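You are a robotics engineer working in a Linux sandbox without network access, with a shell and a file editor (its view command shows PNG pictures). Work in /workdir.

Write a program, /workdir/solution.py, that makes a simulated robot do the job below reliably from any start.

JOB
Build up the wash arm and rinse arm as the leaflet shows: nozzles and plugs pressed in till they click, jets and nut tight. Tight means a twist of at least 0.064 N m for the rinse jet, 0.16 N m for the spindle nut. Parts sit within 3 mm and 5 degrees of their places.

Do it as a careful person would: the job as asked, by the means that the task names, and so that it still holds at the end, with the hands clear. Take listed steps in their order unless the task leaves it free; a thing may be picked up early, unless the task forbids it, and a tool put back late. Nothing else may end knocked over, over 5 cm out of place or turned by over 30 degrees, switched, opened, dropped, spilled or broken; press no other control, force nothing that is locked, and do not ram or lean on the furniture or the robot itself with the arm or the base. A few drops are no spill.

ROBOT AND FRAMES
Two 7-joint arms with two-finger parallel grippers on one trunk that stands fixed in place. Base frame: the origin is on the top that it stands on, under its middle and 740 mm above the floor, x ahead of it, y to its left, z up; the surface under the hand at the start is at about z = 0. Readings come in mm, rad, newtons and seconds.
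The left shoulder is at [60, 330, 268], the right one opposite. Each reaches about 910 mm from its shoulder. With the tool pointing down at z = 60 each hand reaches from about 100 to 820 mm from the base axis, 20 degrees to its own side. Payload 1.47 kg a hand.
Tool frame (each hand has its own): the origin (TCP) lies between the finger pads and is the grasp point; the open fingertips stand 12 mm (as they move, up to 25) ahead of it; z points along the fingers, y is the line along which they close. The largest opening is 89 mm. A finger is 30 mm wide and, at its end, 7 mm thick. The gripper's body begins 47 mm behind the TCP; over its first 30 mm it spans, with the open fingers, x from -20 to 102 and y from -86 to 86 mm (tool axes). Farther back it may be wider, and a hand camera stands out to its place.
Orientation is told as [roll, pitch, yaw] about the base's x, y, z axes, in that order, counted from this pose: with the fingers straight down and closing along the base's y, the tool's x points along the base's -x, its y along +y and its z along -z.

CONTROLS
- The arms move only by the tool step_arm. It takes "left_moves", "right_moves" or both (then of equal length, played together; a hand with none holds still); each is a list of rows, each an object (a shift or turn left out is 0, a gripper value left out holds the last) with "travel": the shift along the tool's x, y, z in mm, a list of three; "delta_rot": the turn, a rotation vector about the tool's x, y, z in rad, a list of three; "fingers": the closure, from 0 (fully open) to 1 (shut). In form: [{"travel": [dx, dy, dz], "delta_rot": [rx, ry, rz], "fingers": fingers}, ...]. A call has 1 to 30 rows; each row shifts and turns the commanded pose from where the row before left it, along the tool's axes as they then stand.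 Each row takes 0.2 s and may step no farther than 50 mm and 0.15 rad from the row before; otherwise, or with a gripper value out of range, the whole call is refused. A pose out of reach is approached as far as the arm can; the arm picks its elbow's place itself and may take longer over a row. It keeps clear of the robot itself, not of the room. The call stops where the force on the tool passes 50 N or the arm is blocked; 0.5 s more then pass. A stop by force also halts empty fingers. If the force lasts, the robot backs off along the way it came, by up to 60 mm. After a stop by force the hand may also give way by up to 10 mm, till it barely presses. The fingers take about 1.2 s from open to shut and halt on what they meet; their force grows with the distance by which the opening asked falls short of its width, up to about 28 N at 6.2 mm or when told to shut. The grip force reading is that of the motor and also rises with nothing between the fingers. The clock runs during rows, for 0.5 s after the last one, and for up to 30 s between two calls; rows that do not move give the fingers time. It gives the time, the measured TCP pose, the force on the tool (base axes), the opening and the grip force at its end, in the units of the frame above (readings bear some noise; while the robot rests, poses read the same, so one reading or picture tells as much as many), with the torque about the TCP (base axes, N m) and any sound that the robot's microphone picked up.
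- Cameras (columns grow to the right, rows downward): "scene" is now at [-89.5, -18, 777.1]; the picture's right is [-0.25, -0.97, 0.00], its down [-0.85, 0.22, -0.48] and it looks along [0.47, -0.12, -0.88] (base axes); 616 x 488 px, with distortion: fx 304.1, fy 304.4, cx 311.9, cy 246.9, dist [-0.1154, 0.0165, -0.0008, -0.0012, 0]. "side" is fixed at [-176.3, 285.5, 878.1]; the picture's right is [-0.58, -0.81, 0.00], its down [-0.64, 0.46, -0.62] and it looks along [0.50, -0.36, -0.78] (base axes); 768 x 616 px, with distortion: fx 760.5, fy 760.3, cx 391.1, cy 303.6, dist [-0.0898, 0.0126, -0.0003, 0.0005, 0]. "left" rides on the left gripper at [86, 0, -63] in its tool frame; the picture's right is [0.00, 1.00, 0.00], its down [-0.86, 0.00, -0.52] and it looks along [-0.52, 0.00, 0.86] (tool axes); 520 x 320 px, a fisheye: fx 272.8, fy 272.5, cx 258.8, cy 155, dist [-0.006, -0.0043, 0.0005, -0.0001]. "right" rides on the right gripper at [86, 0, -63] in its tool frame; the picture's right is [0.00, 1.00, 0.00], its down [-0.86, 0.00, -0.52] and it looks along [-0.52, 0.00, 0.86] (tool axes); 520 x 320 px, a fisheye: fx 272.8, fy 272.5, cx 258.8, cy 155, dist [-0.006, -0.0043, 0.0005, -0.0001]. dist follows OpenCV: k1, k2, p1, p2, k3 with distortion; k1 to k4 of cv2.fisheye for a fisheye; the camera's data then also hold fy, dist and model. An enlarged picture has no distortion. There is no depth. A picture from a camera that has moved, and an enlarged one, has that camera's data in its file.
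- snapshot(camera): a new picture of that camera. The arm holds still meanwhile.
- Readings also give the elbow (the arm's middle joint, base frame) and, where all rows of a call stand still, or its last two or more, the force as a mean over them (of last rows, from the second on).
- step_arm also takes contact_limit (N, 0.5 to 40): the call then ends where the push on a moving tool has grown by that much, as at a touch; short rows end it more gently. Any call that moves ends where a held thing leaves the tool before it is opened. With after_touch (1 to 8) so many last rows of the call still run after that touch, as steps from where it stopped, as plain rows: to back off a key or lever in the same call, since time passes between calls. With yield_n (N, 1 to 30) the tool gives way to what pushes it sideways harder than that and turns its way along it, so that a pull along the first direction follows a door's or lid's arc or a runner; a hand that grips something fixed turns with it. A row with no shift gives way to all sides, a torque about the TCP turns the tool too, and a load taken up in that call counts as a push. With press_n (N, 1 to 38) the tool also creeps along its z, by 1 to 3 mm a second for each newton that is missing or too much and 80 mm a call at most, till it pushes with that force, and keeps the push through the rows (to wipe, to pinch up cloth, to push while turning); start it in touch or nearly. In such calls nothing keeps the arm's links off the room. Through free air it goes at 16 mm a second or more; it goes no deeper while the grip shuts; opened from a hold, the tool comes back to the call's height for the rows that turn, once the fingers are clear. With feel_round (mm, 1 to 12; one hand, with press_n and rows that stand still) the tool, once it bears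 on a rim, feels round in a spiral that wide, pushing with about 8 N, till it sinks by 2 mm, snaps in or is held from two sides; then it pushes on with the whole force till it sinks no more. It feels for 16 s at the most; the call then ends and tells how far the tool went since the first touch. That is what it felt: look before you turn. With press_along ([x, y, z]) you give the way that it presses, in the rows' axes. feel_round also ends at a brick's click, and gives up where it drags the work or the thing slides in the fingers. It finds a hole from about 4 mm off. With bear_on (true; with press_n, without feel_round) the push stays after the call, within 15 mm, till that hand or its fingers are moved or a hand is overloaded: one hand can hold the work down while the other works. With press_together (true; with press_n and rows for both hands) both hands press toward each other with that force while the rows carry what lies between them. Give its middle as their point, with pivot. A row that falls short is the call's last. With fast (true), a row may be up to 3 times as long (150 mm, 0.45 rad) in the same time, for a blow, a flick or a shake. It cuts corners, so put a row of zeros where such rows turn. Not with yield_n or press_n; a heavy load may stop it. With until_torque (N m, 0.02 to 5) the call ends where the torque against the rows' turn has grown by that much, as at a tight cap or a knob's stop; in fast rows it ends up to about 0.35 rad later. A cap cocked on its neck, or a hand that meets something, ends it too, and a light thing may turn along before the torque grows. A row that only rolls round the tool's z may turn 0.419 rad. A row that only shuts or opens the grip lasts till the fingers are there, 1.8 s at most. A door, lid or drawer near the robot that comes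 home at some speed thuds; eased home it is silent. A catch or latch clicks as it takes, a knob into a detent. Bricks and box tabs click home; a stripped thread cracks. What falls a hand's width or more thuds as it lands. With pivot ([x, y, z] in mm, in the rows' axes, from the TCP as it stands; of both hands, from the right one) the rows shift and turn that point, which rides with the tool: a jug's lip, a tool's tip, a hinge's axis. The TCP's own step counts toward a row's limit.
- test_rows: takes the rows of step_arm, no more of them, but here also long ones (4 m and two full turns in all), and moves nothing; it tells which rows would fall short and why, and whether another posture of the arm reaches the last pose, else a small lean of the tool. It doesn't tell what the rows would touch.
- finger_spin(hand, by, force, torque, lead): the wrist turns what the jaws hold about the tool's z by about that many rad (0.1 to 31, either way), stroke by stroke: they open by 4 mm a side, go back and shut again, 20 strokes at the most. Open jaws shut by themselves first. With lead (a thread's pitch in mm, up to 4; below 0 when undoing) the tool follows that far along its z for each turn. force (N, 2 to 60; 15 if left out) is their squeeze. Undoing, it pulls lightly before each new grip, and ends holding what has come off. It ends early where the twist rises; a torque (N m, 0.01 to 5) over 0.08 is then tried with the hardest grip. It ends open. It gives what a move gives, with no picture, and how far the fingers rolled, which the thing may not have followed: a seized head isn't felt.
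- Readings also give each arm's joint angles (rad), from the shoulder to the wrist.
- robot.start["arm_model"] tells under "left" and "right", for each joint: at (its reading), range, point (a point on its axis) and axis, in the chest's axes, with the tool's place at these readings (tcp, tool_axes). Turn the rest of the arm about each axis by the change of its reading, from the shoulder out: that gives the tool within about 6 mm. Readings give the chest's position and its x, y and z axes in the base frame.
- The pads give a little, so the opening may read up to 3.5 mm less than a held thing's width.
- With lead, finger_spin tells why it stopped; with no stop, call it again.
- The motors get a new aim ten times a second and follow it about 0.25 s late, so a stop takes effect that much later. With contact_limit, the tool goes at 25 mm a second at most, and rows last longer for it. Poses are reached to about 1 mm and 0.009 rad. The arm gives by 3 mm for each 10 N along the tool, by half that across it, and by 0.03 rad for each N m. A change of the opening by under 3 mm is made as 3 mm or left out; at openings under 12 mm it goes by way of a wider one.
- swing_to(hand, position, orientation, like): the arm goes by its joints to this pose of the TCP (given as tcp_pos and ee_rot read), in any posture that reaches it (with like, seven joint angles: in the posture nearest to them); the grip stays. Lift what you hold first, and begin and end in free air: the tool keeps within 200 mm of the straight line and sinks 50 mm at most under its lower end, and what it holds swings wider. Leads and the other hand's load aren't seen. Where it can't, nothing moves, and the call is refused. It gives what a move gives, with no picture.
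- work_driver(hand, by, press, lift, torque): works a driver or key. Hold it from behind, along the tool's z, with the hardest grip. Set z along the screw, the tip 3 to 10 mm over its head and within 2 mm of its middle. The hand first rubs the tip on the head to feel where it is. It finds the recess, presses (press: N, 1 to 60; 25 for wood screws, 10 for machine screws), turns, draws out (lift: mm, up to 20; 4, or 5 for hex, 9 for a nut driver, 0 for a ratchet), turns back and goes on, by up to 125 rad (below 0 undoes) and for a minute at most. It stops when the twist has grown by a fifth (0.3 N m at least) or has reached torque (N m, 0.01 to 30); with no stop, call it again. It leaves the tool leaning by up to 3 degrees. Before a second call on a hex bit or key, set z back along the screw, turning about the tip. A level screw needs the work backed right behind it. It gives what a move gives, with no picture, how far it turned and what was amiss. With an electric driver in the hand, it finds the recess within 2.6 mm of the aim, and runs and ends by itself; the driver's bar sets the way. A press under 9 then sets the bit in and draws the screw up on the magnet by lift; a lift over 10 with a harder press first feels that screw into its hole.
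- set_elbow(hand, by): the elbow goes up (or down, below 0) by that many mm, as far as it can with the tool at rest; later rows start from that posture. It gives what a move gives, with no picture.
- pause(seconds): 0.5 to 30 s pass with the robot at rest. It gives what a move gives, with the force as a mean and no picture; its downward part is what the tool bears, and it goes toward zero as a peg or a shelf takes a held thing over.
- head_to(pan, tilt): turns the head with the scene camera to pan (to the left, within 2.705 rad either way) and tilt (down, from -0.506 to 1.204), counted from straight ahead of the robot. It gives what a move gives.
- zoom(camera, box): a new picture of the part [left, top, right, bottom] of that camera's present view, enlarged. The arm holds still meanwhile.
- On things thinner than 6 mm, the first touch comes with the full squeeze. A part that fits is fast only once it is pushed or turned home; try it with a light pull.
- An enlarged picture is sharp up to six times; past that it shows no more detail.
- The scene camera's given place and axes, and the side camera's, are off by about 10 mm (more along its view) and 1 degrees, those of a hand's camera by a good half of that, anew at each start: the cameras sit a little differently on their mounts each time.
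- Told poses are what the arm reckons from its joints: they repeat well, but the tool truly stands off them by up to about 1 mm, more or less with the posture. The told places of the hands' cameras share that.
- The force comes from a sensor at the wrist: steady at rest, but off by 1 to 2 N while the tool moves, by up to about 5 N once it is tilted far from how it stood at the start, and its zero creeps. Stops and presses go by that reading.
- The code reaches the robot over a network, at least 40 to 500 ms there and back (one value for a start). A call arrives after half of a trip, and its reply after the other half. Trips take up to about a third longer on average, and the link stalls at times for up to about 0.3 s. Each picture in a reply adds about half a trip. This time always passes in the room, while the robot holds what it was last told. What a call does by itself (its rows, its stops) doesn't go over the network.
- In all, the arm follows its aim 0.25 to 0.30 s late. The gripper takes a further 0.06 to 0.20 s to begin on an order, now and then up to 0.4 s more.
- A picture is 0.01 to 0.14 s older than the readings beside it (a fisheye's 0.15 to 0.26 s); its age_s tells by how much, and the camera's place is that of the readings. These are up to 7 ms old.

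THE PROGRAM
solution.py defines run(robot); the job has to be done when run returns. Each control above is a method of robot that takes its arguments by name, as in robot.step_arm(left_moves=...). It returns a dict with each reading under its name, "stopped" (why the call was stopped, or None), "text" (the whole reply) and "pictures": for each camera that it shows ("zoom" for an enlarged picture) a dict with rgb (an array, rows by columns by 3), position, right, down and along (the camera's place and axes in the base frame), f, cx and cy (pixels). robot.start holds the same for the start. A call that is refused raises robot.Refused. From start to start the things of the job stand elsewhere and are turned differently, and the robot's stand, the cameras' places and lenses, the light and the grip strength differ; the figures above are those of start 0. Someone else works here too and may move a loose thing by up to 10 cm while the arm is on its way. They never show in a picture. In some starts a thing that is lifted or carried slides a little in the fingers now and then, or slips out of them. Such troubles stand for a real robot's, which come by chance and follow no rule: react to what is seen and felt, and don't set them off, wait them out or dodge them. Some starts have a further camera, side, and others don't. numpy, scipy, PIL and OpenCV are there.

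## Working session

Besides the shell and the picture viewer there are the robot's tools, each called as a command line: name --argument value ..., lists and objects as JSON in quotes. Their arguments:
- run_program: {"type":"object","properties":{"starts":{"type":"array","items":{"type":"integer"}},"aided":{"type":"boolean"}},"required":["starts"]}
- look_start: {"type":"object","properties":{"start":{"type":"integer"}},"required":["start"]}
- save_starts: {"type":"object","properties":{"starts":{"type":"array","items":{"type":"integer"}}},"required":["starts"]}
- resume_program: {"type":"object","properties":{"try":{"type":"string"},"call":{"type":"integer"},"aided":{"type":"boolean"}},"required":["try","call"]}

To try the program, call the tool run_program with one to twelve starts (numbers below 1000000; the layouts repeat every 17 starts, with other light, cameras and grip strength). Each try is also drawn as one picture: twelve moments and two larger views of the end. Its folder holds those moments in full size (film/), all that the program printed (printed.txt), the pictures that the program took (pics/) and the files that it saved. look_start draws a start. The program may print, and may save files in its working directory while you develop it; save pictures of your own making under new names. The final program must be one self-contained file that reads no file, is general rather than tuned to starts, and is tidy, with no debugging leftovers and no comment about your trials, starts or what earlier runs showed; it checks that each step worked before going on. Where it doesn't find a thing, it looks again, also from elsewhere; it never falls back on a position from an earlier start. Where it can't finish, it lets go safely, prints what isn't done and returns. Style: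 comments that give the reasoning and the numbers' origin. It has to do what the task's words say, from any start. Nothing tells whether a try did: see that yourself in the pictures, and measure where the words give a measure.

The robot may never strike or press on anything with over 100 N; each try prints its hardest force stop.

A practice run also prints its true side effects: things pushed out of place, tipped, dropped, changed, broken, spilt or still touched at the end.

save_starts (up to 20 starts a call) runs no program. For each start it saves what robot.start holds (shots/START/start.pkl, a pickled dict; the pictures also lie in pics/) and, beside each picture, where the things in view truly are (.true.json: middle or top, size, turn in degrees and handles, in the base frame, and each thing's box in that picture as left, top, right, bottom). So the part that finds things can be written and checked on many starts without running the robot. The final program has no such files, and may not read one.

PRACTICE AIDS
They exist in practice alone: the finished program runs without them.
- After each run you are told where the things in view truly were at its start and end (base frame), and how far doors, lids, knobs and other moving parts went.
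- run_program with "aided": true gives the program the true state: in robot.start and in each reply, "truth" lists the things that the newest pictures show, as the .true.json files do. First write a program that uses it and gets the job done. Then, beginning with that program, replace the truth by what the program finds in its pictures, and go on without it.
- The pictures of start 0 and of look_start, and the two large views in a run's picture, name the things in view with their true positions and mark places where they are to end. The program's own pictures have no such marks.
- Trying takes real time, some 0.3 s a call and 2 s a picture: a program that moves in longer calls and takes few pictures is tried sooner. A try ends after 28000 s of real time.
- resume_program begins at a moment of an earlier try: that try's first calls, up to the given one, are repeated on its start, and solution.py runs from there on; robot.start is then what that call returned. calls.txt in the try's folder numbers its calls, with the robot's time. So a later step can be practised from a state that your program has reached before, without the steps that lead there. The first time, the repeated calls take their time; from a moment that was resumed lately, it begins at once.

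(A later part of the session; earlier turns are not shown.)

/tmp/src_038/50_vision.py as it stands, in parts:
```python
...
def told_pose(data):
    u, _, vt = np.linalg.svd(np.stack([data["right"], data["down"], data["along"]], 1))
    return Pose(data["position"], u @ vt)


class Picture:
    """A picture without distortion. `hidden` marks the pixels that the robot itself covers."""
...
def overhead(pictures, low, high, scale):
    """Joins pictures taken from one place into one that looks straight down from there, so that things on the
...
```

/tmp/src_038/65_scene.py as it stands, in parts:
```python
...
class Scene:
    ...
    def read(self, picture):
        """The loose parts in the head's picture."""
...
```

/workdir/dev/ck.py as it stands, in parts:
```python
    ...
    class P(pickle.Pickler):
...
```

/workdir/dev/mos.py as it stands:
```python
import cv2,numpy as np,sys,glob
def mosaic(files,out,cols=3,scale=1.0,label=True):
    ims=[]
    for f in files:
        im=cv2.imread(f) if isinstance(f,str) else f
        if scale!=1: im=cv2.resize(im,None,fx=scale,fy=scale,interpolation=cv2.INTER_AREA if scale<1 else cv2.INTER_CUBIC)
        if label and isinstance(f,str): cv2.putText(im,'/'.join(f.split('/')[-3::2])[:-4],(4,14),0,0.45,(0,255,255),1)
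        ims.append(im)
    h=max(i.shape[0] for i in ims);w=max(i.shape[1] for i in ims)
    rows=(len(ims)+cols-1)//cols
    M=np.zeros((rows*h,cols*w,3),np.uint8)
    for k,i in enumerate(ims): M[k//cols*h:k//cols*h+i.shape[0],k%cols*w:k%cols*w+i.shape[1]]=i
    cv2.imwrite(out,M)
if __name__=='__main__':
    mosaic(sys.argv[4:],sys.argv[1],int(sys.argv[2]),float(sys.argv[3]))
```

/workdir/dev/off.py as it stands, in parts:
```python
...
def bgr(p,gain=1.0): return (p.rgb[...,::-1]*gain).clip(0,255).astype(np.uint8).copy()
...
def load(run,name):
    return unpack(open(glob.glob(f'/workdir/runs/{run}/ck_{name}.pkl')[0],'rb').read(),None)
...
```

```bash
cd /workdir; cat src/50_vision.py; ls dev; cat dev/build.sh dev/resume.sh dev/r_full.py; cat dev/calls.py
```

```text
# ---------------------------------------------------------------- pictures

class Camera:
    """A camera's lens, and what calibration adds: its true seat on the mount and the colour of its white."""

    def __init__(self, name, data):
        self.name, self.size = name, data["rgb"].shape[1::-1]
        self.matrix = np.array([[data["f"], 0, data["cx"]], [0, data["fy"], data["cy"]], [0, 0, 1]])
        self.distortion, self.fisheye = np.array(data["dist"], float), data["model"] == "fisheye"
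        self.mount, self.white = Pose([0, 0, 0]), np.ones(3)

    def pixels(self, points):
        """Where points, given in the camera's frame, fall in its plain (distorted) view."""
        project = cv2.fisheye.projectPoints if self.fisheye else cv2.projectPoints
        return project(points.reshape(-1, 1, 3), np.zeros(3), np.zeros(3), self.matrix, self.distortion)[0].reshape(-1, 2)


def told_pose(data):
    u, _, vt = np.linalg.svd(np.stack([data["right"], data["down"], data["along"]], 1))
    return Pose(data["position"], u @ vt)


class Picture:
    """A picture without distortion. `hidden` marks the pixels that the robot itself covers."""

    def __init__(self, rgb, pose, f, centre):
        self.rgb, self.pose, self.f, self.centre = rgb, pose, f, np.array(centre, float)
        self.hidden = np.zeros(rgb.shape[:2], np.uint8)

    def project(self, points):
        c = self.pose.local(points)
        return self.f * c[..., :2] / np.maximum(c[..., 2:], 1.0) + self.centre

    def rays(self, uv):
        return np.concatenate([(uv - self.centre) / self.f, np.ones(np.shape(uv)[:-1] + (1,))], -1) @ self.pose.R.T

    def hit(self, uv, z):
        """Where the lines of sight meet the level z."""
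        rays = self.rays(np.asarray(uv, float))
        return self.pose.p + rays * (z - self.pose.p[2]) / rays[..., 2:]

    def scale(self, point):
        """Pixels per mm at a point."""
        return self.f / max(self.pose.local(point)[2], 1.0)

    @staticmethod
    def sample(image, uv, outside=0):
        uv = uv.astype(np.float32)
        return cv2.remap(image, uv[..., 0], uv[..., 1], cv2.INTER_LINEAR, borderValue=outside)

    def cover(self, bodies, margin):
        """`hidden`, and with it the pixels of convex bodies (each a set of points), widened by so many pixels."""
        mask = self.hidden.copy()
        for points in bodies:
            points = points[self.pose.local(points)[:, 2] > 8]
            if len(points) > 2:
                hull = cv2.convexHull(self.project(points).clip(-8000, 8000).astype(np.int32))
                cv2.fillConvexPoly(mask, hull, 255)
                cv2.polylines(mask, [hull], True, 255, 1 + 2 * int(margin))
        return mask

    def shows(self, uv, mask):
        return self.sample(mask, uv[None], 255)[0] == 0 if len(uv) else np.zeros(0, bool)


def overhead(pictures, low, high, scale):
    """Joins pictures taken from one place into one that looks straight down from there, so that things on the
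    table have the same size all over it: `scale` pixels per mm, between the corners low and high."""
    eye = pictures[0].pose.p
    whole = Picture(np.zeros((int((high[0] - low[0]) * scale), int((high[1] - low[1]) * scale), 3), np.float32),
                    Pose(eye, [[0, -1, 0], [-1, 0, 0], [0, 0, -1]]), eye[2] * scale,
                    [(high[1] - eye[1]) * scale, (high[0] - eye[0]) * scale])
    table = whole.hit(np.moveaxis(np.indices(whole.hidden.shape)[::-1], 0, -1), 0.0)
    best = np.zeros(whole.hidden.shape)
    for picture in pictures:
        uv = picture.project(table)
        depth = np.minimum(uv, np.array(picture.hidden.shape[::-1]) - 1 - uv).min(-1)
        chosen = (depth > best) & (picture.sample(picture.hidden, uv) == 0)
        whole.rgb[chosen], best[chosen] = picture.sample(picture.rgb, uv)[chosen], depth[chosen]
    whole.hidden[best == 0] = 255
    return whole


def find_rectangle(picture, signal, size, z, middle, span, yaws):
    """The pose of the level rectangle, within `span` of a place, that holds most of a signal and has least of it round."""
    step, best = 2.0, (-np.inf, None)
    along = np.arange(-span - max(size) / 2 - 20, span + max(size) / 2 + 20, step)
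    grid = np.stack(np.meshgrid(along, along, [0], indexing="ij"), -1)[:, :, 0]
    inner, outer = [tuple(2 * int((s + extra) / step / 2) + 1 for s in size[::-1]) for extra in (0, 30)]
    for yaw in yaws:
        frame = Pose([middle[0], middle[1], z], about_z(yaw))
        uv = picture.project(frame(grid))
        value = (signal(picture.sample(picture.rgb, uv)) - 0.5) * (picture.sample(picture.hidden, uv, 255) == 0)
        score = 2 * cv2.boxFilter(value, -1, inner, normalize=False) - cv2.boxFilter(value, -1, outer, normalize=False)
        score[np.abs(grid).max(-1) > span] = -np.inf
        if score.max() > best[0]:
            best = score.max(), Pose(frame(grid.reshape(-1, 3)[score.argmax()]), frame.R)
    return best[1]


# ---------------------------------------------------------------- fitting outlines

def outline(picture, feature, pose, spacing):
    """Points on a feature's outline, `spacing` pixels apart, and their outward normals in the picture."""
    hulls = []
    for body in feature.bodies + feature.front:
        points = pose(body)
        uv = picture.project(points)
        order = cv2.convexHull(uv.astype(np.float32), returnPoints=False).ravel()
        sides = uv[np.r_[order[1:], order[0]]] - uv[order]
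        hulls.append((points[order], uv[order], unit(sides[:, ::-1] * [1, -1]), norm(sides)))
    found, normals = [], []
    for i, (corners, _, outward, lengths) in enumerate(hulls[:len(feature.bodies)]):
        ends = np.cumsum(lengths)
        along = np.arange(spacing / 2, min(ends[-1], 8000), spacing)
        k = np.searchsorted(ends, along)
        points = corners[k] + (1 - (ends[k] - along) / lengths[k])[:, None] * (corners[(k + 1) % len(corners)] - corners[k])
        uv, free = picture.project(points), np.ones(len(k), bool)
        for _, other, other_outward, _ in hulls[:i] + hulls[i + 1:]:
            free &= (uv @ other_outward.T - (other * other_outward).sum(1)).max(1) > 1.5
        found.append(points[free])
        normals.append(outward[k][free])
    return np.concatenate(found), np.concatenate(normals)


def both_sides(profiles):
    """The means over the three pixels before and the three after each place along profiles."""
    sums = np.cumsum(profiles, 1) / 3
    return sums[:, 4:-6] - sums[:, 1:-9], sums[:, 8:-2] - sums[:, 5:-5]


def find_edges(picture, signal, uv, normals, reach):
    """Looks along each normal, `reach` pixels either way, for the sharpest step: shadows and mirror images on the
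    table are blurred. A step that leaves the signal's colour is preferred, but glare can wash any colour out.
    The edge is put at the middle of the change, as blur doesn't shift that. Gives the places and the steps."""
    along = np.arange(-reach - 5, reach + 6)
    colours = picture.sample(picture.rgb, uv[:, None] + along[:, None] * normals[:, None])
    inner, outer = both_sides(np.sqrt(colours))
    drop = np.sqrt(norm(inner - outer) / 5)
    if signal:
        inner, outer = both_sides(signal(colours))
        drop = drop * (0.8 + 0.6 * (inner - outer))
    best = (drop * (1 - 0.3 * (along[5:-5] / reach) ** 2)).argmax(1)
    rows, near = np.arange(len(uv))[:, None], best[:, None] + np.arange(2, 9)
    change = ((colours[rows, near + 1] - colours[rows, near - 1]) ** 2).sum(-1) ** 1.5 + 1e-6
    return uv + ((change * along[near]).sum(1) / change.sum(1))[:, None] * normals, drop[rows[:, 0], best]


class Edges:
    """Edges found in a picture for points of a model. Each edge and the camera span a plane that its point has to lie in."""

    def __init__(self, picture, mask, pose, features, reach, floor):
        self.eye, scale = picture.pose.p, picture.scale(pose.p)
        points, planes, drops = [np.zeros((0, 3))], [np.zeros((0, 3))], [np.zeros(0)]
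        end_on = unit(self.eye - pose.p) @ pose.z
        for feature in features:
            if feature.facing and feature.facing * end_on < 0.2:
                continue
            found, normals = outline(picture, feature, pose, max(feature.spacing * scale, 2.5))
            uv = picture.project(found)
            shown = picture.shows(uv + 4 * normals, mask) & picture.shows(uv - 4 * normals, mask) & (found[:, 2] > floor)
            if shown.any():
                uv, drop = find_edges(picture, feature.signal, uv[shown], normals[shown], max(2, int(reach * scale)))
                points.append(pose.local(found[shown]))
                planes.append(unit(np.cross(picture.rays(uv), picture.rays(uv + normals[shown, ::-1] * [-1, 1]))))
                drops.append(drop)
        self.points, self.planes = np.concatenate(points), np.concatenate(planes)
        self.weights = ramp(np.concatenate(drops), 0.25, 0.5)

    def misses(self, pose):
        return ((pose(self.points) - self.eye) * self.planes).sum(1)


def stiffness(shift, twist, axes=np.eye(3)):
    """How firmly a pose is known, from its likely errors along (mm) and about (rad) three axes."""
    spread = np.r_[np.broadcast_to(shift, 3), np.broadcast_to(twist, 3)]
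    both = np.kron(np.eye(2), axes)
    return both @ np.diag(spread ** -2.0) @ both.T


def upright(shift, twist):
    """The firmness of a thing that stands at a known height, and can only slide and turn."""
    return stiffness([shift, shift, 0.01], [0.001, 0.001, twist])


def fit(views, features, start, firmness, reaches=(5, 2.5, 1.2, 0.8), floor=-np.inf):
    """Moves a model from `start` till its outlines lie on the edges in the views (pairs of picture and mask).
    What lies under the level `floor` is hidden. Gives the pose, the share of the outline that has an edge on it, and the edges."""
    pose = start
    for reach in reaches:
        edges = [Edges(picture, mask, pose, features, reach, floor) for picture, mask in views]
        planes, weights = np.concatenate([e.planes for e in edges]), np.concatenate([e.weights for e in edges])
        if len(weights) < 8:
            return start, 0.0, edges
        noise = max(0.15, reach / 4)
        for _ in range(4):
            misses = np.concatenate([e.misses(pose) for e in edges])
            slopes = np.c_[planes, np.cross(np.concatenate([e.points for e in edges]) @ pose.R.T, planes)]
            # Neighbouring edges err together, so that about six of them tell as much as a single one would.
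            weighted = slopes.T * weights / (noise ** 2 + misses ** 2) / 6
            off = np.r_[pose.p - start.p, turn_of(pose.R @ start.R.T)]
            step = -np.linalg.solve(weighted @ slopes + firmness, weighted @ misses + firmness @ off)
            pose = Pose(pose.p + step[:3], turn(step[3:]) @ pose.R)
    misses = np.concatenate([e.misses(pose) for e in edges])
    return pose, float(np.mean(weights / (1 + (misses / (0.3 + 0.3 * reaches[-1])) ** 4))), edges


def fit_widely(views, features, start, firmness, reaches, floor=-np.inf):
    """Like `fit`, without the edges. Shiny steel has false edges near the true ones, so where the fit is poor
    it is begun again from poses that are drawn as widely as the firmness allows."""
    pose, share, _ = fit(views, features, start, firmness, reaches, floor)
    if share < 0.6:
        draws = np.random.default_rng(0).multivariate_normal(np.zeros(6), 2 * np.linalg.inv(firmness), 50)
        fits = [fit(views, features, Pose(start.p + d[:3], turn(d[3:]) @ start.R), firmness, reaches, floor) for d in draws]
        best = max(fits, key=lambda entry: entry[1])
        if best[1] > max(0.55, share + 0.1):
            return best[:2]
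    return pose, share


# ---------------------------------------------------------------- recognising parts

def peaks(score, least, apart):
    """The pixels where a score is highest within a distance, the highest first."""
    rows, columns = np.nonzero((score > least) & (score == ndimage.maximum_filter(score, 1 + 2 * int(apart * 0.7))))
    kept = []
    for k in np.argsort(-score[rows, columns]):
        uv = np.array([columns[k], rows[k]], float)
        if all(norm(uv - other) > apart for other in kept):
            kept.append(uv)
    return kept


def blobs(flat, kind):
    """Lines of sight to the patches of a kind's colour and size in an overhead picture."""
    radius = min(kind.width / 2, 25) * flat.f / (flat.pose.p[2] - 20)
    reach = int(radius * 1.5) + 1
    distance = np.hypot(*np.mgrid[-reach:reach + 1, -reach:reach + 1]) / radius
    inside = ramp(distance, 1.05, 0.8) * (distance > 0.9 * kind.bore / kind.width)
    around = (distance > 1.15) & (distance < 1.5)
    template = (inside / inside.sum() - 0.6 * around / around.sum()).astype(np.float32)
    rgb = flat.rgb
    if kind.colour is black:        # against its own background, as the table is dark in places and glares in others
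        background = cv2.medianBlur(rgb.max(-1).clip(0, 255).astype(np.uint8), 4 * int(radius) + 1)
        rgb = rgb * (105 / np.clip(background, 60, 150).astype(np.float32))[..., None]
    score = cv2.filter2D(kind.colour(rgb) * (flat.hidden == 0), -1, template, borderType=cv2.BORDER_CONSTANT)
    return peaks(score, 0.36, 1.3 * radius)


def search_outline(flat, kind, z, yaws):
    """The likeliest level poses of a steel part, whose origin lies at about the height z, by matching the
    directions of its edges all over an overhead picture. Directions are doubled, so that the sign doesn't count."""
    shade = np.sqrt(flat.rgb)
    field = ((cv2.Sobel(shade, -1, 1, 0) + 1j * cv2.Sobel(shade, -1, 0, 1)) ** 2).sum(-1)
    field *= ramp(np.sqrt(np.abs(field)), 1, 5) / (np.abs(field) + 1e-6) * (cv2.dilate(flat.hidden, np.ones((5, 5))) == 0)
    size = [fft.next_fast_len(n + 120) for n in field.shape]
    spectrum = fft.fft2(ndimage.gaussian_filter(field, 1.0).astype(np.complex64), size)
    face, found = kind.bodies[0][:, 2].max(), []
    for yaw in yaws:
        template, pose = np.zeros(size, np.complex64), Pose(flat.hit([0, 0], z + face), about_z(yaw))
        for feature in kind.features[:2]:
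            points, normals = outline(flat, Feature(body * [1, 1, 0] for body in feature.bodies), pose, 1.0)
            u, v = flat.project(points).round().astype(int).T
            template[v, u] = (normals @ [1, 1j]) ** 2
        score = fft.ifft2(spectrum * fft.fft2(template).conj()).real[:field.shape[0], :field.shape[1]]
        v, u = np.unravel_index(score.argmax(), score.shape)
        found.append((score[v, u] / np.abs(template).sum(), Pose(flat.hit([u, v], z + face) - face * UP, pose.R)))
    return [pose for _, pose in sorted(found, key=lambda entry: -entry[0])[:5]]


def rest_on(kind, axes, place, floor):
    """The pose in which a part with these axes touches the level `floor`."""
    return Pose([place[0], place[1], floor - (kind.points @ axes[2]).min()], axes)


def tilted(*tilts):
    return [about_z(k * np.pi / 6) @ about_y(np.radians(tilt)) for tilt in tilts for k in range(12)]


def attitudes(kind):
    """The ways in which a part may lie. One with a stem lies on the side of its head, but the bush tips on to
    its stem, by atan(9 / 22), and a jet may also rest on its spout, by atan(5 / 4.5)."""
    upright = [about_z(k * np.pi / 9) for k in range(3 if kind is NUT else 1)]
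    if len(kind.bodies) == 1:
        return upright + [about_z(k * np.pi / 4) @ about_y(np.pi / 2) for k in range(4 if kind is SPACER else 0)]
    return upright + [about_y(np.pi) @ axes for axes in upright] + tilted(*{BUSH: [68], JET: [90, 138]}.get(kind, [90]))


def coloured(picture, mask, part):
    """How far a part's outline is filled with its colour: 0.7 or more for a real one, little for a fit to stray edges."""
    uv = picture.project(np.concatenate([0.7 * body + 0.3 * body.mean(0) for body in part.bodies()]))
    uv = uv[picture.shows(uv, mask)]
    return part.kind.colour(picture.sample(picture.rgb, uv[None])).mean() if len(uv) else 0.0


def recognise(views, kind, sight, floors):
    """The best fit of a kind of part on a line of sight (a picture and a pixel). It is first tried in each way that it
    can rest on one of the levels `floors`. It is then let free, as it may lean on something."""
    def refit(part, height, tilt, reaches):
        spin = 0.25 if kind is NUT or abs(part.pose.z[2]) < 0.9 else tilt
        in_socket = SOCKET_FLOOR in floors and part.pose.z[2] > 0.99 and abs(part.pose.p[2] - kind.middle - SOCKET_FLOOR) < 1.5
        return Part(kind, *fit(views, kind.features, part.pose, stiffness([4, 4, height], [tilt, tilt, spin]), reaches,
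                               RACK_TOP if in_socket else -np.inf)[:2], close)

    def best(parts, count=1):
        return sorted(parts, key=lambda part: -part.share)[:count]

    def rested(ways, offsets=(0,)):
        for axes in ways:
            for floor in floors:
                if floor != SOCKET_FLOOR or (axes[2, 2] > 0.99 and kind in (NOZZLE, PLUG, JET)):
                    middle = sight[0].hit(sight[1], rest_on(kind, axes, np.zeros(2), floor)(kind.bulk * UP)[2])
                    for offset in offsets:
                        yield refit(Part(kind, Pose(middle - kind.bulk * axes[:, 2] + offset, axes)), 0.05, 0.002,
                                    (0.25 * kind.width, 0.13 * kind.width, 1.5))

    close = len(views) > 1
    resting = list(rested(attitudes(kind)))
    if kind.colour is black and best(resting)[0].share < 0.65:      # its shadow may have drawn the line of sight aside
        resting += rested(attitudes(kind), [0.22 * kind.width * toward(k * np.pi / 3) for k in range(6)])
    # The arm's own reckoning is off by up to 1 mm, so the height is not held quite fast.
    fine = (1.5, 1, 0.8, 0.8) if close else (2, 1.5, 1.5)
    part = best(refit(part, 0.12, 0.002, fine) for part in best(resting, 3))[0]
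    if part.share > (0.9 if close else 0.7):
        return part
    starts = best(resting, 4)
    if close and part.share < 0.75:
        starts += best(rested(tilted(30, 60, 120, 150)), 5)
    leaning = best(refit(part, 3 if close else 1, 0.2, (5, 4, 3) + fine) for part in starts)[0]
    return leaning if leaning.share > part.share + 0.25 * (1.05 - part.share) else part
base0.py
build.sh
cal0.py
calls.py
cam.py
ck.py
cover.py
dims.py
ev.py
final.sh
kin.py
mock.py
mos.py
mount0.pkl
off.py
pics.py
r_full.py
r_short.py
r_simple.py
rect.py
resume.sh
show.py
snaps.py
sub.py
t.sh
tr.sh
trace.py
v0.py
wall.py
where.py
xp.py
xq.py
#!/bin/bash
# usage: dev/build.sh runfile   (src + tracing + runfile; #DEV prints go to trace.txt)
cd /workdir && cat src/*.py | sed -E '/#DEV/s/\bprint\(/say(/' > solution.py && cat dev/trace.py dev/ck.py "$1" >> solution.py && python3 -c "import ast;ast.parse(open('solution.py').read())"
#!/bin/bash
# dev/resume.sh run ckpt bodyfile : builds solution.py that unpacks the checkpoint into `job` and runs the body
cd /workdir && { echo "import base64"; echo "CK = '$(base64 -w0 runs/$1/ck_$2.pkl)'"; echo "def run(robot):"; echo "    job = unpack(base64.b64decode(CK), robot); CALLS[0] = $2; rig, scene, hands = job.rig, job.scene, job.hands"; echo "    if not hasattr(rig, 'axes'): rig.axes = {h: rig.pose(h).R for h in HANDS}"; echo "    try:"; sed 's/^/        /' $3; echo "    except Exception as e:"; echo "        say(traceback.format_exc()); print('FAIL', repr(e)); ckpt(job, 'fail')"; echo "    save_log()"; } > /tmp/runfile.py && dev/build.sh /tmp/runfile.py
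def run(robot):
    job = Job(robot)
    try:
        job.run()
    except Exception as e:
        say(traceback.format_exc()); print('FAIL', repr(e)); ckpt(job, 'fail')
    say('END t', job.rig.state['time_s'], 'real', round(time.time() - T0), 'cpu', round(time.process_time()))
    save_log()
# compact view of calls.txt: dev/calls.py run from to
import sys,itertools
L=[l.split() for l in open(f'/workdir/runs/{sys.argv[1]}/calls.txt') if l[0].isdigit()]
if len(sys.argv)==2:
    out=[]
    for k,g in itertools.groupby(L,key=lambda l:l[3]):
        g=list(g)
        if k=='zoom' and len(g)>=6: out.append(f'{g[0][0]}@{float(g[0][1]):.0f}')
    print(sys.argv[1],'surveys',' '.join(out))
else:
    print(' '.join(f"{l[0]}:{l[3].replace('step_arm','s').replace('swing_to','SW').replace('zoom','Z')}@{l[1]}" for l in L if int(sys.argv[2])<=int(l[0])<=int(sys.argv[3])))
```

```bash
cd /workdir; for d in runs/038_*; do echo "== $d"; cut -c1-150 $d/printed.txt | uniq -c | head -14; done; cat dev/trace.py dev/ck.py
```

```text
== runs/038_start68
      1 rinse arm: the rinse arm doesn't go down the spindle
      1 rinse jet at +135 mm: the rinse jet has slid in the fingers
     12 rinse jet at -135 mm: no rinse jet is to be had
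      1 Not done: rinse jet at -135 mm, top washer, spindle nut
== runs/038_start69
      1 wash arm: the fingers didn't shut on the spacer sleeve
      1 rinse arm: the rinse arm doesn't go down the spindle
      1 The wash arm and the rinse arm are built up.
== runs/038_start70
      1 wash arm: the rinse jet has slid in the fingers
      1 wash nozzle at +140 mm: stopped (left hand): the arm was blocked (forearm on something outside); the commanded pose is now the measured one
      1 rinse arm: stopped (right hand): the held thing left the tool; the commanded pose is now the measured one
     11 rinse arm: no rinse arm is to be had
      1 Not done: rinse arm, rinse jet at +70 mm, rinse jet at -70 mm, rinse jet at +135 mm, rinse jet at -135 mm, top washer, spindle nut
== runs/038_start72
      1 rinse jet at -135 mm: stopped (right hand): the held thing left the tool; the commanded pose is now the measured one
      1 The wash arm and the rinse arm are built up.
== runs/038_start74
      1 seal ring: the seal ring isn't round the spindle
      1 wash nozzle at +60 mm: the fingers didn't shut on the wash nozzle
      1 wash nozzle at -100 mm: stopped (left hand): the held thing left the tool; the commanded pose is now the measured one
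      1 end plug at +180 mm: stopped in row 10 (left hand): the held thing left the tool; the commanded pose is now the measured one
      1 end plug at +180 mm: stopped in row 4 (left hand): the held thing left the tool; the commanded pose is now the measured one
      1 rinse arm: stopped in row 2 (right hand): the held thing left the tool; the commanded pose is now the measured one
      1 rinse arm: stopped (right hand): the held thing left the tool; the commanded pose is now the measured one
      3 rinse arm: the fingers didn't shut on the rinse arm
      1 rinse arm: the rinse arm isn't where it should be
      1 rinse arm: the fingers didn't shut on the rinse arm
      2 rinse jet at +70 mm: the rinse jet didn't come tight
      1 rinse jet at +135 mm: stopped in row 2 (right hand): the held thing left the tool; the commanded pose is now the measured one
      1 The wash arm and the rinse arm are built up.
== runs/038_start75
      1 rinse jet at -135 mm: stopped in row 3 (right hand): the arm was blocked (arm near the robot's body); the commanded pose is now the measured one
      1 The wash arm and the rinse arm are built up.
== runs/038_start77
      1 The wash arm and the rinse arm are built up.
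== runs/038_start79
      1 rinse arm: the rinse arm doesn't go down the spindle
      1 The wash arm and the rinse arm are built up.
== runs/038_start80
      1 wash arm: the fingers didn't shut on the bearing bush
      1 wash arm: stopped (left hand): the held thing left the tool; the commanded pose is now the measured one
     10 wash arm: no wash arm is to be had
      1 Not done: wash arm, bearing bush, wash nozzle at +60 mm, wash nozzle at +100 mm, wash nozzle at +140 mm, wash nozzle at -60 mm, wash nozzle at -100 mm
== runs/038_start82
      1 rinse jet at +70 mm: the rinse jet didn't come tight
      1 rinse jet at +135 mm: stopped in row 5 (right hand): the held thing left the tool; the commanded pose is now the measured one
      1 The wash arm and the rinse arm are built up.
== runs/038_start83
      1 top washer: the fingers didn't shut on the top washer
      1 The wash arm and the rinse arm are built up.
== runs/038_start84
      1 wash nozzle at +100 mm: stopped in row 4 (left hand): the held thing left the tool; the commanded pose is now the measured one
      1 The wash arm and the rinse arm are built up.


# ---- development tracing (not part of the final program)
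import pickle, time, traceback
np.set_printoptions(precision=2, suppress=True, linewidth=170)
Picture.index = -1
LOG = []; MOVES = []; OUT = open('trace.txt', 'w'); CALLS = [0]; T0 = time.time()
def say(*a): print(f'[{CALLS[0]}]', *a, file=OUT, flush=True)
_call = Rig.call
def _traced(s, control, **a):
    CALLS[0] += 1; q0 = {h: s.joints(h) for h in HANDS}
    try: r = _call(s, control, **a)
    except NoWay as e: say('   REFUSED', control, str(e)[:150]); raise
    except Trouble as e:
        r = s.state; MOVES.append((CALLS[0], control, a, {k: v for k, v in r.items() if k not in ('pictures', 'text')}, r.get('text', ''))); say('   STOP!', control, str(e)[:110]); raise
    MOVES.append((CALLS[0], control, a, {k: v for k, v in r.items() if k not in ('pictures', 'text')}, r['text'] if r.get('stopped') or 'press_n' in a else ''))
    if r.get('stopped') and 'as was asked' not in r['stopped']: say('   STOP', control, r['stopped'][:110])
    if control == 'swing_to':
        off = np.abs(s.joints(a['hand']) - a['like']).max()
        if off > 0.3 or r.get('stopped'): say('   swing off', a['hand'], q0[a['hand']], '->', np.array(a['like']), 'got', s.joints(a['hand']))
    for l in r['text'].split('\n'):
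        if l.startswith('heard'): say('   >>', l)
    return r
Rig.call = _traced
_zoom = Eyes.zoom
def _zoomed(s, name, box):
    p = _zoom(s, name, box)
    LOG.append(dict(call=CALLS[0], name=name, pose=(p.pose.p, p.pose.R), f=p.f, centre=p.centre, white=s.cameras[name].white, hidden=cv2.imencode('.png', p.hidden)[1],
                    tool={h: (s.rig.pose(h).p, s.rig.pose(h).R, s.rig.opening(h)) for h in HANDS}, bench=None if s.bench is None else (s.bench.p, s.bench.R)))
    LOG[-1]['truth'] = MOVES[-1][3].get('truth')
    p.index = len(LOG) - 1
    return p
Eyes.zoom = _zoomed
def save_log(): pickle.dump(LOG, open('log.pkl', 'wb')); pickle.dump(MOVES, open('moves.pkl', 'wb'))

import pickle, io
def _names(): return {id(v): k for k, v in globals().items() if isinstance(v, (type, Kind, Solid)) and not k.startswith('_') and k.isidentifier() and (isinstance(v, type) and v.__module__ == Pose.__module__ or k.isupper())}
def ckpt(job, name):
    names = _names()
    class P(pickle.Pickler):
        def persistent_id(s, o): return 'robot' if o is job.rig.robot else names.get(id(o))
    state = job.rig.state; job.rig.state = {k: v for k, v in state.items() if k not in ('pictures', 'truth', 'arm_model')}
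    with open(f'ck_{name}.pkl', 'wb') as f: P(f).dump(job)
    job.rig.state = state
def unpack(data, robot):
    class U(pickle.Unpickler):
        def persistent_load(s, k): return robot if k == 'robot' else globals()[k]
    return U(io.BytesIO(data)).load()
```

```bash
cd /workdir; grep -h "left the" runs/03[0-7]_*/printed.txt runs/02*_*/printed.txt | sed 's/: .*left the/ left the/' | cut -c1-60 | sort | uniq -c; cat dev/off.py
```

```text
      1 FAIL Trouble('stopped (left hand) left the tool; the command
      1 rinse arm left the tool; the commanded pose is now the measu
      1 spacer sleeve left the tool; the commanded pose is now the m
      1 spindle nut left the tool; the commanded pose is now the mea
      2 thrust washer left the tool; the commanded pose is now the m
      5 wash arm left the tool; the commanded pose is now the measur
      3 wash nozzle at +140 mm left the tool; the commanded pose is 
      4 wash nozzle at +60 mm left the tool; the commanded pose is n
# offline helpers: exec(open('/workdir/dev/off.py').read())
import glob,pickle,sys,time,json
sys.path.insert(0,'/workdir/dev')
from mos import mosaic
exec(''.join(open(f).read() for f in sorted(glob.glob('/workdir/src/*.py'))))
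np.set_printoptions(precision=2,suppress=True,linewidth=170)
class Log:
    def __init__(s,run):
        s.dir=glob.glob(f'/workdir/runs/{run}')[0]; s.L=pickle.load(open(s.dir+'/log.pkl','rb'))
        s.files=sorted(glob.glob(s.dir+'/pics/*_zoom.png'),key=lambda f:int(f.split('/')[-1].split('_')[0]))[-len(s.L):]
        s.bench=Pose(*s.L[-1]['bench'])
    def __getitem__(s,i):
        e=s.L[i]; raw=cv2.imread(s.files[i])[...,::-1]
        p=Picture(cv2.GaussianBlur(raw.astype(np.float32),(0,0),0.9)/e['white'].astype(np.float32),Pose(*e['pose']),e['f'],e['centre'])
        p.hidden=cv2.imdecode(e['hidden'],0); p.meta=e; p.index=i; return p
    def pano(s,k=1):
        i=[j for j,e in enumerate(s.L) if e['name']=='scene'][1+6*k:7+6*k]
        return overhead([s[j] for j in i],s.bench.p+[-280,-630,0],s.bench.p+[260,620,0],1.4)
def bgr(p,gain=1.0): return (p.rgb[...,::-1]*gain).clip(0,255).astype(np.uint8).copy()
def truth(start): return json.load(open(f'/workdir/shots/{start%17}/pics/000_scene.true.json'))['things']
class Stub: pass
def draw(p,parts,gain=1.3,im=None,text=True):
    im=bgr(p,gain) if im is None else im
    for a in parts:
        for f in a.kind.features:
            if f.facing and f.facing*(unit(p.pose.p-a.pose.p)@a.pose.z)<0.2: continue
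            X,n=outline(p,f,a.pose,3)
            for u,v in p.project(X).round().astype(int):
                if 0<=u<im.shape[1] and 0<=v<im.shape[0]: im[v,u]=(255,0,255)
        u,v=p.project(a.pose.p).astype(int)
        if text: cv2.putText(im,f'{a.kind.name.split()[-1][:3]} {a.tilt():.0f} {a.share:.2f}',(u-25,v-int(min(a.kind.radius,25)*p.scale(a.pose.p))-2),0,0.4,(0,255,255),1)
    return im
def scene_of(L):
    e=Stub(); e.bench=L.bench; e.bounds=lambda:Eyes.bounds(e); S=Scene(None,e); S.fixtures=[x.moved(L.bench) for x in (*RACKS.values(), *RESTS, MAT, TABLE)]; return S
exec(open('/workdir/dev/ck.py').read())
def load(run,name):
    return unpack(open(glob.glob(f'/workdir/runs/{run}/ck_{name}.pkl')[0],'rb').read(),None)
def why(job,part,ways):
    P=job.planner; G=list(P.grasps(part,ways)); print('geometric',len(G),[(g.way.pitch,round(g.way.tilt),round(np.degrees(angle_between(g.tool().z,-UP)))) for g in G][:14])
    for h in HANDS:
        for g in G[:6]:
            sp=job.rig.space(h,hand_balls(g.opening),alone=True); q=postures(h,g.tool()); n0=len(q)
            q=q[(np.abs(q[:, 0]) < 2.6) & (np.abs(q[:, 2]) < 2.4) & (q[:, 3] > 0.55)]
            c=sp.clearance(q,True) if len(q) else [-99]; hov=sp.above(g.approach())
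            print(h,n0,len(q),'best clear %.0f'%np.max(c),q[np.argmax(c)] if len(q) else '', 'hover',hov.p-g.tool().p,'entry',sp.entry([hov,g.approach(),g.tool()],job.rig.joints(h))[1])
```

```bash
cd /workdir; ls runs/038_start80 runs/038_start80/film; ls runs/038_start80/pics | head -5; python3 dev/calls.py 038_start80 270 345; python3 dev/calls.py 038_start74;  python3 dev/calls.py 038_start74 1380 1480; python3 dev/calls.py 038_start70 1235 1280
```

```text
runs/038_start80:
calls.txt
film
film.png
pics
printed.txt
solution.py

runs/038_start80/film:
00_0s.png
01_68s.png
02_117s.png
03_244s.png
04_467s.png
05_643s.png
06_891s.png
07_1101s.png
08_1509s.png
09_2068s.png
10_2293s.png
11_2623s.png
000_left.json
000_left.png
000_right.json
000_right.png
000_scene.json
270:s@396.3 271:Z@396.4 272:s@397.5 273:s@401.4 274:s@402.4 275:s@404.8 276:s@406.0 277:s@407.5 278:s@408.5 279:SW@409.9 280:SW@411.2 281:s@412.2 282:s@414.1 283:s@414.9 284:Z@415.0 285:s@416.7 286:s@417.6 287:Z@417.7 288:s@419.3 289:s@421.6 290:s@422.4 291:Z@422.5 292:s@425.0 293:s@428.4 294:s@429.4 295:s@431.4 296:s@432.2 297:s@433.9 298:s@434.9 299:SW@437.1 300:s@438.9 301:s@440.3 302:s@441.8 303:SW@443.1 304:SW@444.4 305:Z@444.5 306:Z@444.7 307:Z@444.8 308:Z@445.0 309:Z@445.2 310:Z@445.4 311:s@453.0 312:s@453.9 313:Z@454.0 314:s@455.9 315:s@456.7 316:Z@456.8 317:s@458.3 318:s@459.1 319:Z@459.2 320:s@461.5 321:s@462.3 322:Z@462.4 323:s@467.2 324:s@468.1 325:Z@468.2 326:s@469.9 327:s@470.7 328:Z@470.8 329:SW@478.4 330:Z@478.5 331:Z@478.7 332:Z@478.9 333:Z@479.1 334:Z@479.2 335:Z@479.4 336:s@486.1 337:s@487.7 338:Z@487.8 339:s@489.5 340:s@490.3 341:Z@490.4 342:SW@494.6 343:SW@497.0 344:SW@499.2 345:SW@501.5
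038_start74 surveys 55@81 62@86 125@200 352@595 858@1405 1140@1867 1251@2036 1413@2303 1471@2392 1490@2416 1574@2541 1621@2611 1663@2676 1695@2722 1741@2790 1915@3086 1942@3122 1986@3216 2013@3254 2149@3568 2433@4299
1380:s@2251.5 1381:s@2252.7 1382:s@2254.5 1383:s@2257.0 1384:s@2258.2 1385:s@2262.3 1386:s@2264.3 1387:s@2265.7 1388:s@2267.2 1389:s@2268.6 1390:s@2269.6 1391:Z@2269.8 1392:s@2271.7 1393:s@2272.6 1394:Z@2272.9 1395:s@2274.8 1396:s@2275.7 1397:Z@2275.9 1398:s@2277.8 1399:s@2279.2 1400:s@2280.2 1401:Z@2280.4 1402:s@2283.1 1403:s@2286.4 1404:s@2288.5 1405:s@2289.5 1406:s@2291.2 1407:s@2292.5 1408:s@2294.8 1409:s@2296.6 1410:s@2298.3 1411:SW@2300.1 1412:SW@2302.5 1413:Z@2302.7 1414:Z@2303.1 1415:Z@2303.4 1416:Z@2303.8 1417:Z@2304.1 1418:Z@2304.5 1419:s@2310.1 1420:s@2311.9 1421:Z@2312.1 1422:SW@2314.6 1423:SW@2316.9 1424:SW@2319.2 1425:SW@2321.6 1426:s@2322.5 1427:Z@2322.7 1428:s@2324.3 1429:s@2325.2 1430:Z@2325.4 1431:SW@2327.9 1432:SW@2330.3 1433:SW@2332.6 1434:SW@2335.0 1435:s@2336.0 1436:Z@2336.2 1437:s@2340.6 1438:s@2341.6 1439:Z@2341.8 1440:SW@2343.6 1441:SW@2345.3 1442:SW@2346.9 1443:SW@2348.5 1444:s@2349.5 1445:Z@2349.7 1446:SW@2351.5 1447:SW@2353.3 1448:SW@2355.0 1449:SW@2356.8 1450:s@2357.7 1451:Z@2358.0 1452:s@2360.5 1453:s@2361.6 1454:s@2365.0 1455:s@2367.1 1456:s@2368.0 1457:s@2369.8 1458:s@2371.0 1459:SW@2373.2 1460:SW@2374.8 1461:SW@2376.3 1462:SW@2377.9 1463:SW@2379.4 1464:s@2381.0 1465:s@2382.7 1466:s@2384.5 1467:SW@2385.8 1468:SW@2387.7 1469:SW@2389.5 1470:SW@2391.9 1471:Z@2392.2 1472:Z@2392.5 1473:Z@2392.9 1474:Z@2393.2 1475:Z@2393.6 1476:Z@2393.9 1477:s@2399.6 1478:s@2401.3 1479:Z@2401.6 1480:s@2403.4
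1235:Z@2040.1 1236:SW@2041.7 1237:SW@2043.2 1238:SW@2045.0 1239:SW@2046.7 1240:s@2047.7 1241:Z@2047.9 1242:SW@2049.7 1243:SW@2051.3 1244:SW@2052.9 1245:SW@2054.6 1246:s@2055.6 1247:Z@2055.8 1248:s@2057.2 1249:SW@2059.3 1250:SW@2061.0 1251:SW@2062.7 1252:SW@2064.4 1253:s@2065.4 1254:Z@2065.6 1255:s@2068.1 1256:s@2069.3 1257:s@2072.7 1258:s@2074.8 1259:s@2075.8 1260:s@2077.5 1261:s@2078.7 1262:SW@2080.6 1263:s@2082.4 1264:s@2084.3 1265:s@2085.9 1266:SW@2087.7 1267:SW@2089.6 1268:SW@2091.5 1269:SW@2093.2 1270:Z@2093.5 1271:Z@2093.8 1272:Z@2094.1 1273:Z@2094.4 1274:Z@2094.7 1275:Z@2095.1 1276:s@2100.8 1277:s@2102.5 1278:Z@2102.8 1279:s@2105.3 1280:s@2106.2
```

```bash
cd /workdir; python3 - <<'E'
import cv2,glob,numpy as np
def f(run,n): return glob.glob(f'runs/{run}/pics/{n:03d}_zoom.png')
import os
print(sorted(os.listdir('runs/038_start80/pics'))[:30])
print(open('runs/038_start80/calls.txt').read()[:600])
E
cat dev/pics.py dev/mos.py
```

```text
['000_left.json', '000_left.png', '000_right.json', '000_right.png', '000_scene.json', '000_scene.png', '000_side.json', '000_side.png', '003_scene.json', '003_scene.png', '004_zoom.json', '004_zoom.png', '013_zoom.json', '013_zoom.png', '016_zoom.json', '016_zoom.png', '020_zoom.json', '020_zoom.png', '024_zoom.json', '024_zoom.png', '031_zoom.json', '031_zoom.png', '035_zoom.json', '035_zoom.png', '038_zoom.json', '038_zoom.png', '042_zoom.json', '042_zoom.png', '045_zoom.json', '045_zoom.png']
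1 1.2 s head_to
2 2.3 s pause
3 2.4 s snapshot
4 2.5 s zoom
5 6.2 s swing_to
6 7.5 s swing_to
7 8.9 s swing_to
8 10.3 s swing_to
9 11.7 s swing_to
10 12.5 s step_arm
11 12.6 s zoom
12 15.3 s step_arm
13 16.1 s step_arm
14 16.2 s zoom
15 18.6 s step_arm
16 19.4 s step_arm
17 19.5 s zoom
18 23.0 s step_arm
19 23.8 s step_arm
20 24.0 s zoom
21 26.3 s swing_to
22 28.5 s swing_to
23 30.7 s swing_to
24 33.0 s swing_to
25 33.8 s step_arm
26 33.9 s zoom
27 36.2 s step_arm
28 37.0 s step_arm
29 37.1 s zoom
30 39.3 s step_arm
31 40.1 s step_arm
32 40.2 s zoom
33 42.7 s step_arm
34 43.5 s step_arm
35 43.
# usage: dev/pics.py size run:i,j,k run:...   -> /tmp/v.png
exec(open('/workdir/dev/off.py').read())
size=int(sys.argv[1]); ims=[]
for a in sys.argv[2:]:
    run,idx=a.split(':'); L=Log(run)
    for i in idx.split(','):
        p=L[int(i)]; im=cv2.resize(bgr(p,1.15),(size,size),interpolation=cv2.INTER_AREA); cv2.putText(im,f'{run[9:]}:{i}',(3,14),0,0.5,(0,255,255),1); ims.append(im)
n=min(len(ims),1600//size); ims+=[ims[0]*0]*(-len(ims)%n)
cv2.imwrite('/tmp/v.png',np.vstack([np.hstack(ims[k:k+n]) for k in range(0,len(ims),n)]))
import cv2,numpy as np,sys,glob
def mosaic(files,out,cols=3,scale=1.0,label=True):
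    ims=[]
    for f in files:
        im=cv2.imread(f) if isinstance(f,str) else f
        if scale!=1: im=cv2.resize(im,None,fx=scale,fy=scale,interpolation=cv2.INTER_AREA if scale<1 else cv2.INTER_CUBIC)
        if label and isinstance(f,str): cv2.putText(im,'/'.join(f.split('/')[-3::2])[:-4],(4,14),0,0.45,(0,255,255),1)
        ims.append(im)
    h=max(i.shape[0] for i in ims);w=max(i.shape[1] for i in ims)
    rows=(len(ims)+cols-1)//cols
    M=np.zeros((rows*h,cols*w,3),np.uint8)
    for k,i in enumerate(ims): M[k//cols*h:k//cols*h+i.shape[0],k%cols*w:k%cols*w+i.shape[1]]=i
    cv2.imwrite(out,M)
if __name__=='__main__':
    mosaic(sys.argv[4:],sys.argv[1],int(sys.argv[2]),float(sys.argv[3]))
```

View /workdir/runs/038_start80/film/11_2623s.png

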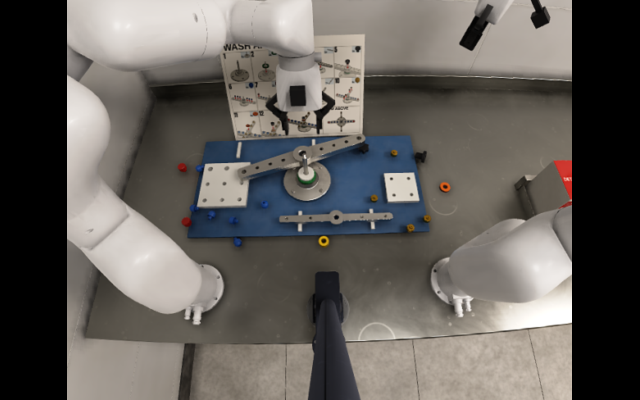

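```bash
cd /workdir; cat > dev/surv.py <<'E'
# dev/surv.py run:call ... -> /tmp/v.png : the head's survey starting at a call, from the saved zooms (told pose)
import sys; exec(open('/workdir/dev/off.py').read())
ims=[]
for a in sys.argv[1:]:
    run,c=a.split(':'); c=int(c); P=[]
    for k in range(c,c+6):
        f=glob.glob(f'/workdir/runs/{run}/pics/{k:03d}_zoom.png')[0]; d=json.load(open(f[:-4]+'.json'))
        P.append(Picture(cv2.imread(f)[...,::-1].astype(np.float32),told_pose(d),d['f'],[d['cx'],d['cy']]))
    w=overhead(P,np.array([110,-480,0]),np.array([640,520,0]),0.95); im=bgr(w,1.1); cv2.putText(im,a,(3,14),0,0.5,(0,255,255),1); ims.append(im)
n=2 if len(ims)>1 else 1; ims+=[ims[0]*0]*(-len(ims)%n)
cv2.imwrite('/tmp/v.png',np.vstack([np.hstack(ims[k:k+n]) for k in range(0,len(ims),n)]))
E
python3 dev/surv.py 038_start80:305 038_start70:1270 038_start74:1413 038_start74:1471 038_start74:1574 038_start68:1395
```

```text
Traceback (most recent call last):
  File "/workdir/dev/surv.py", line 7, in <module>
    f=glob.glob(f'/workdir/runs/{run}/pics/{k:03d}_zoom.png')[0]; d=json.load(open(f[:-4]+'.json'))
      ~~~~~~~~~~~~~~~~~~~~~~~~~~~~~~~~~~~~~~~~~~~~~~~~~~~~~~~^^^
IndexError: list index out of range
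```

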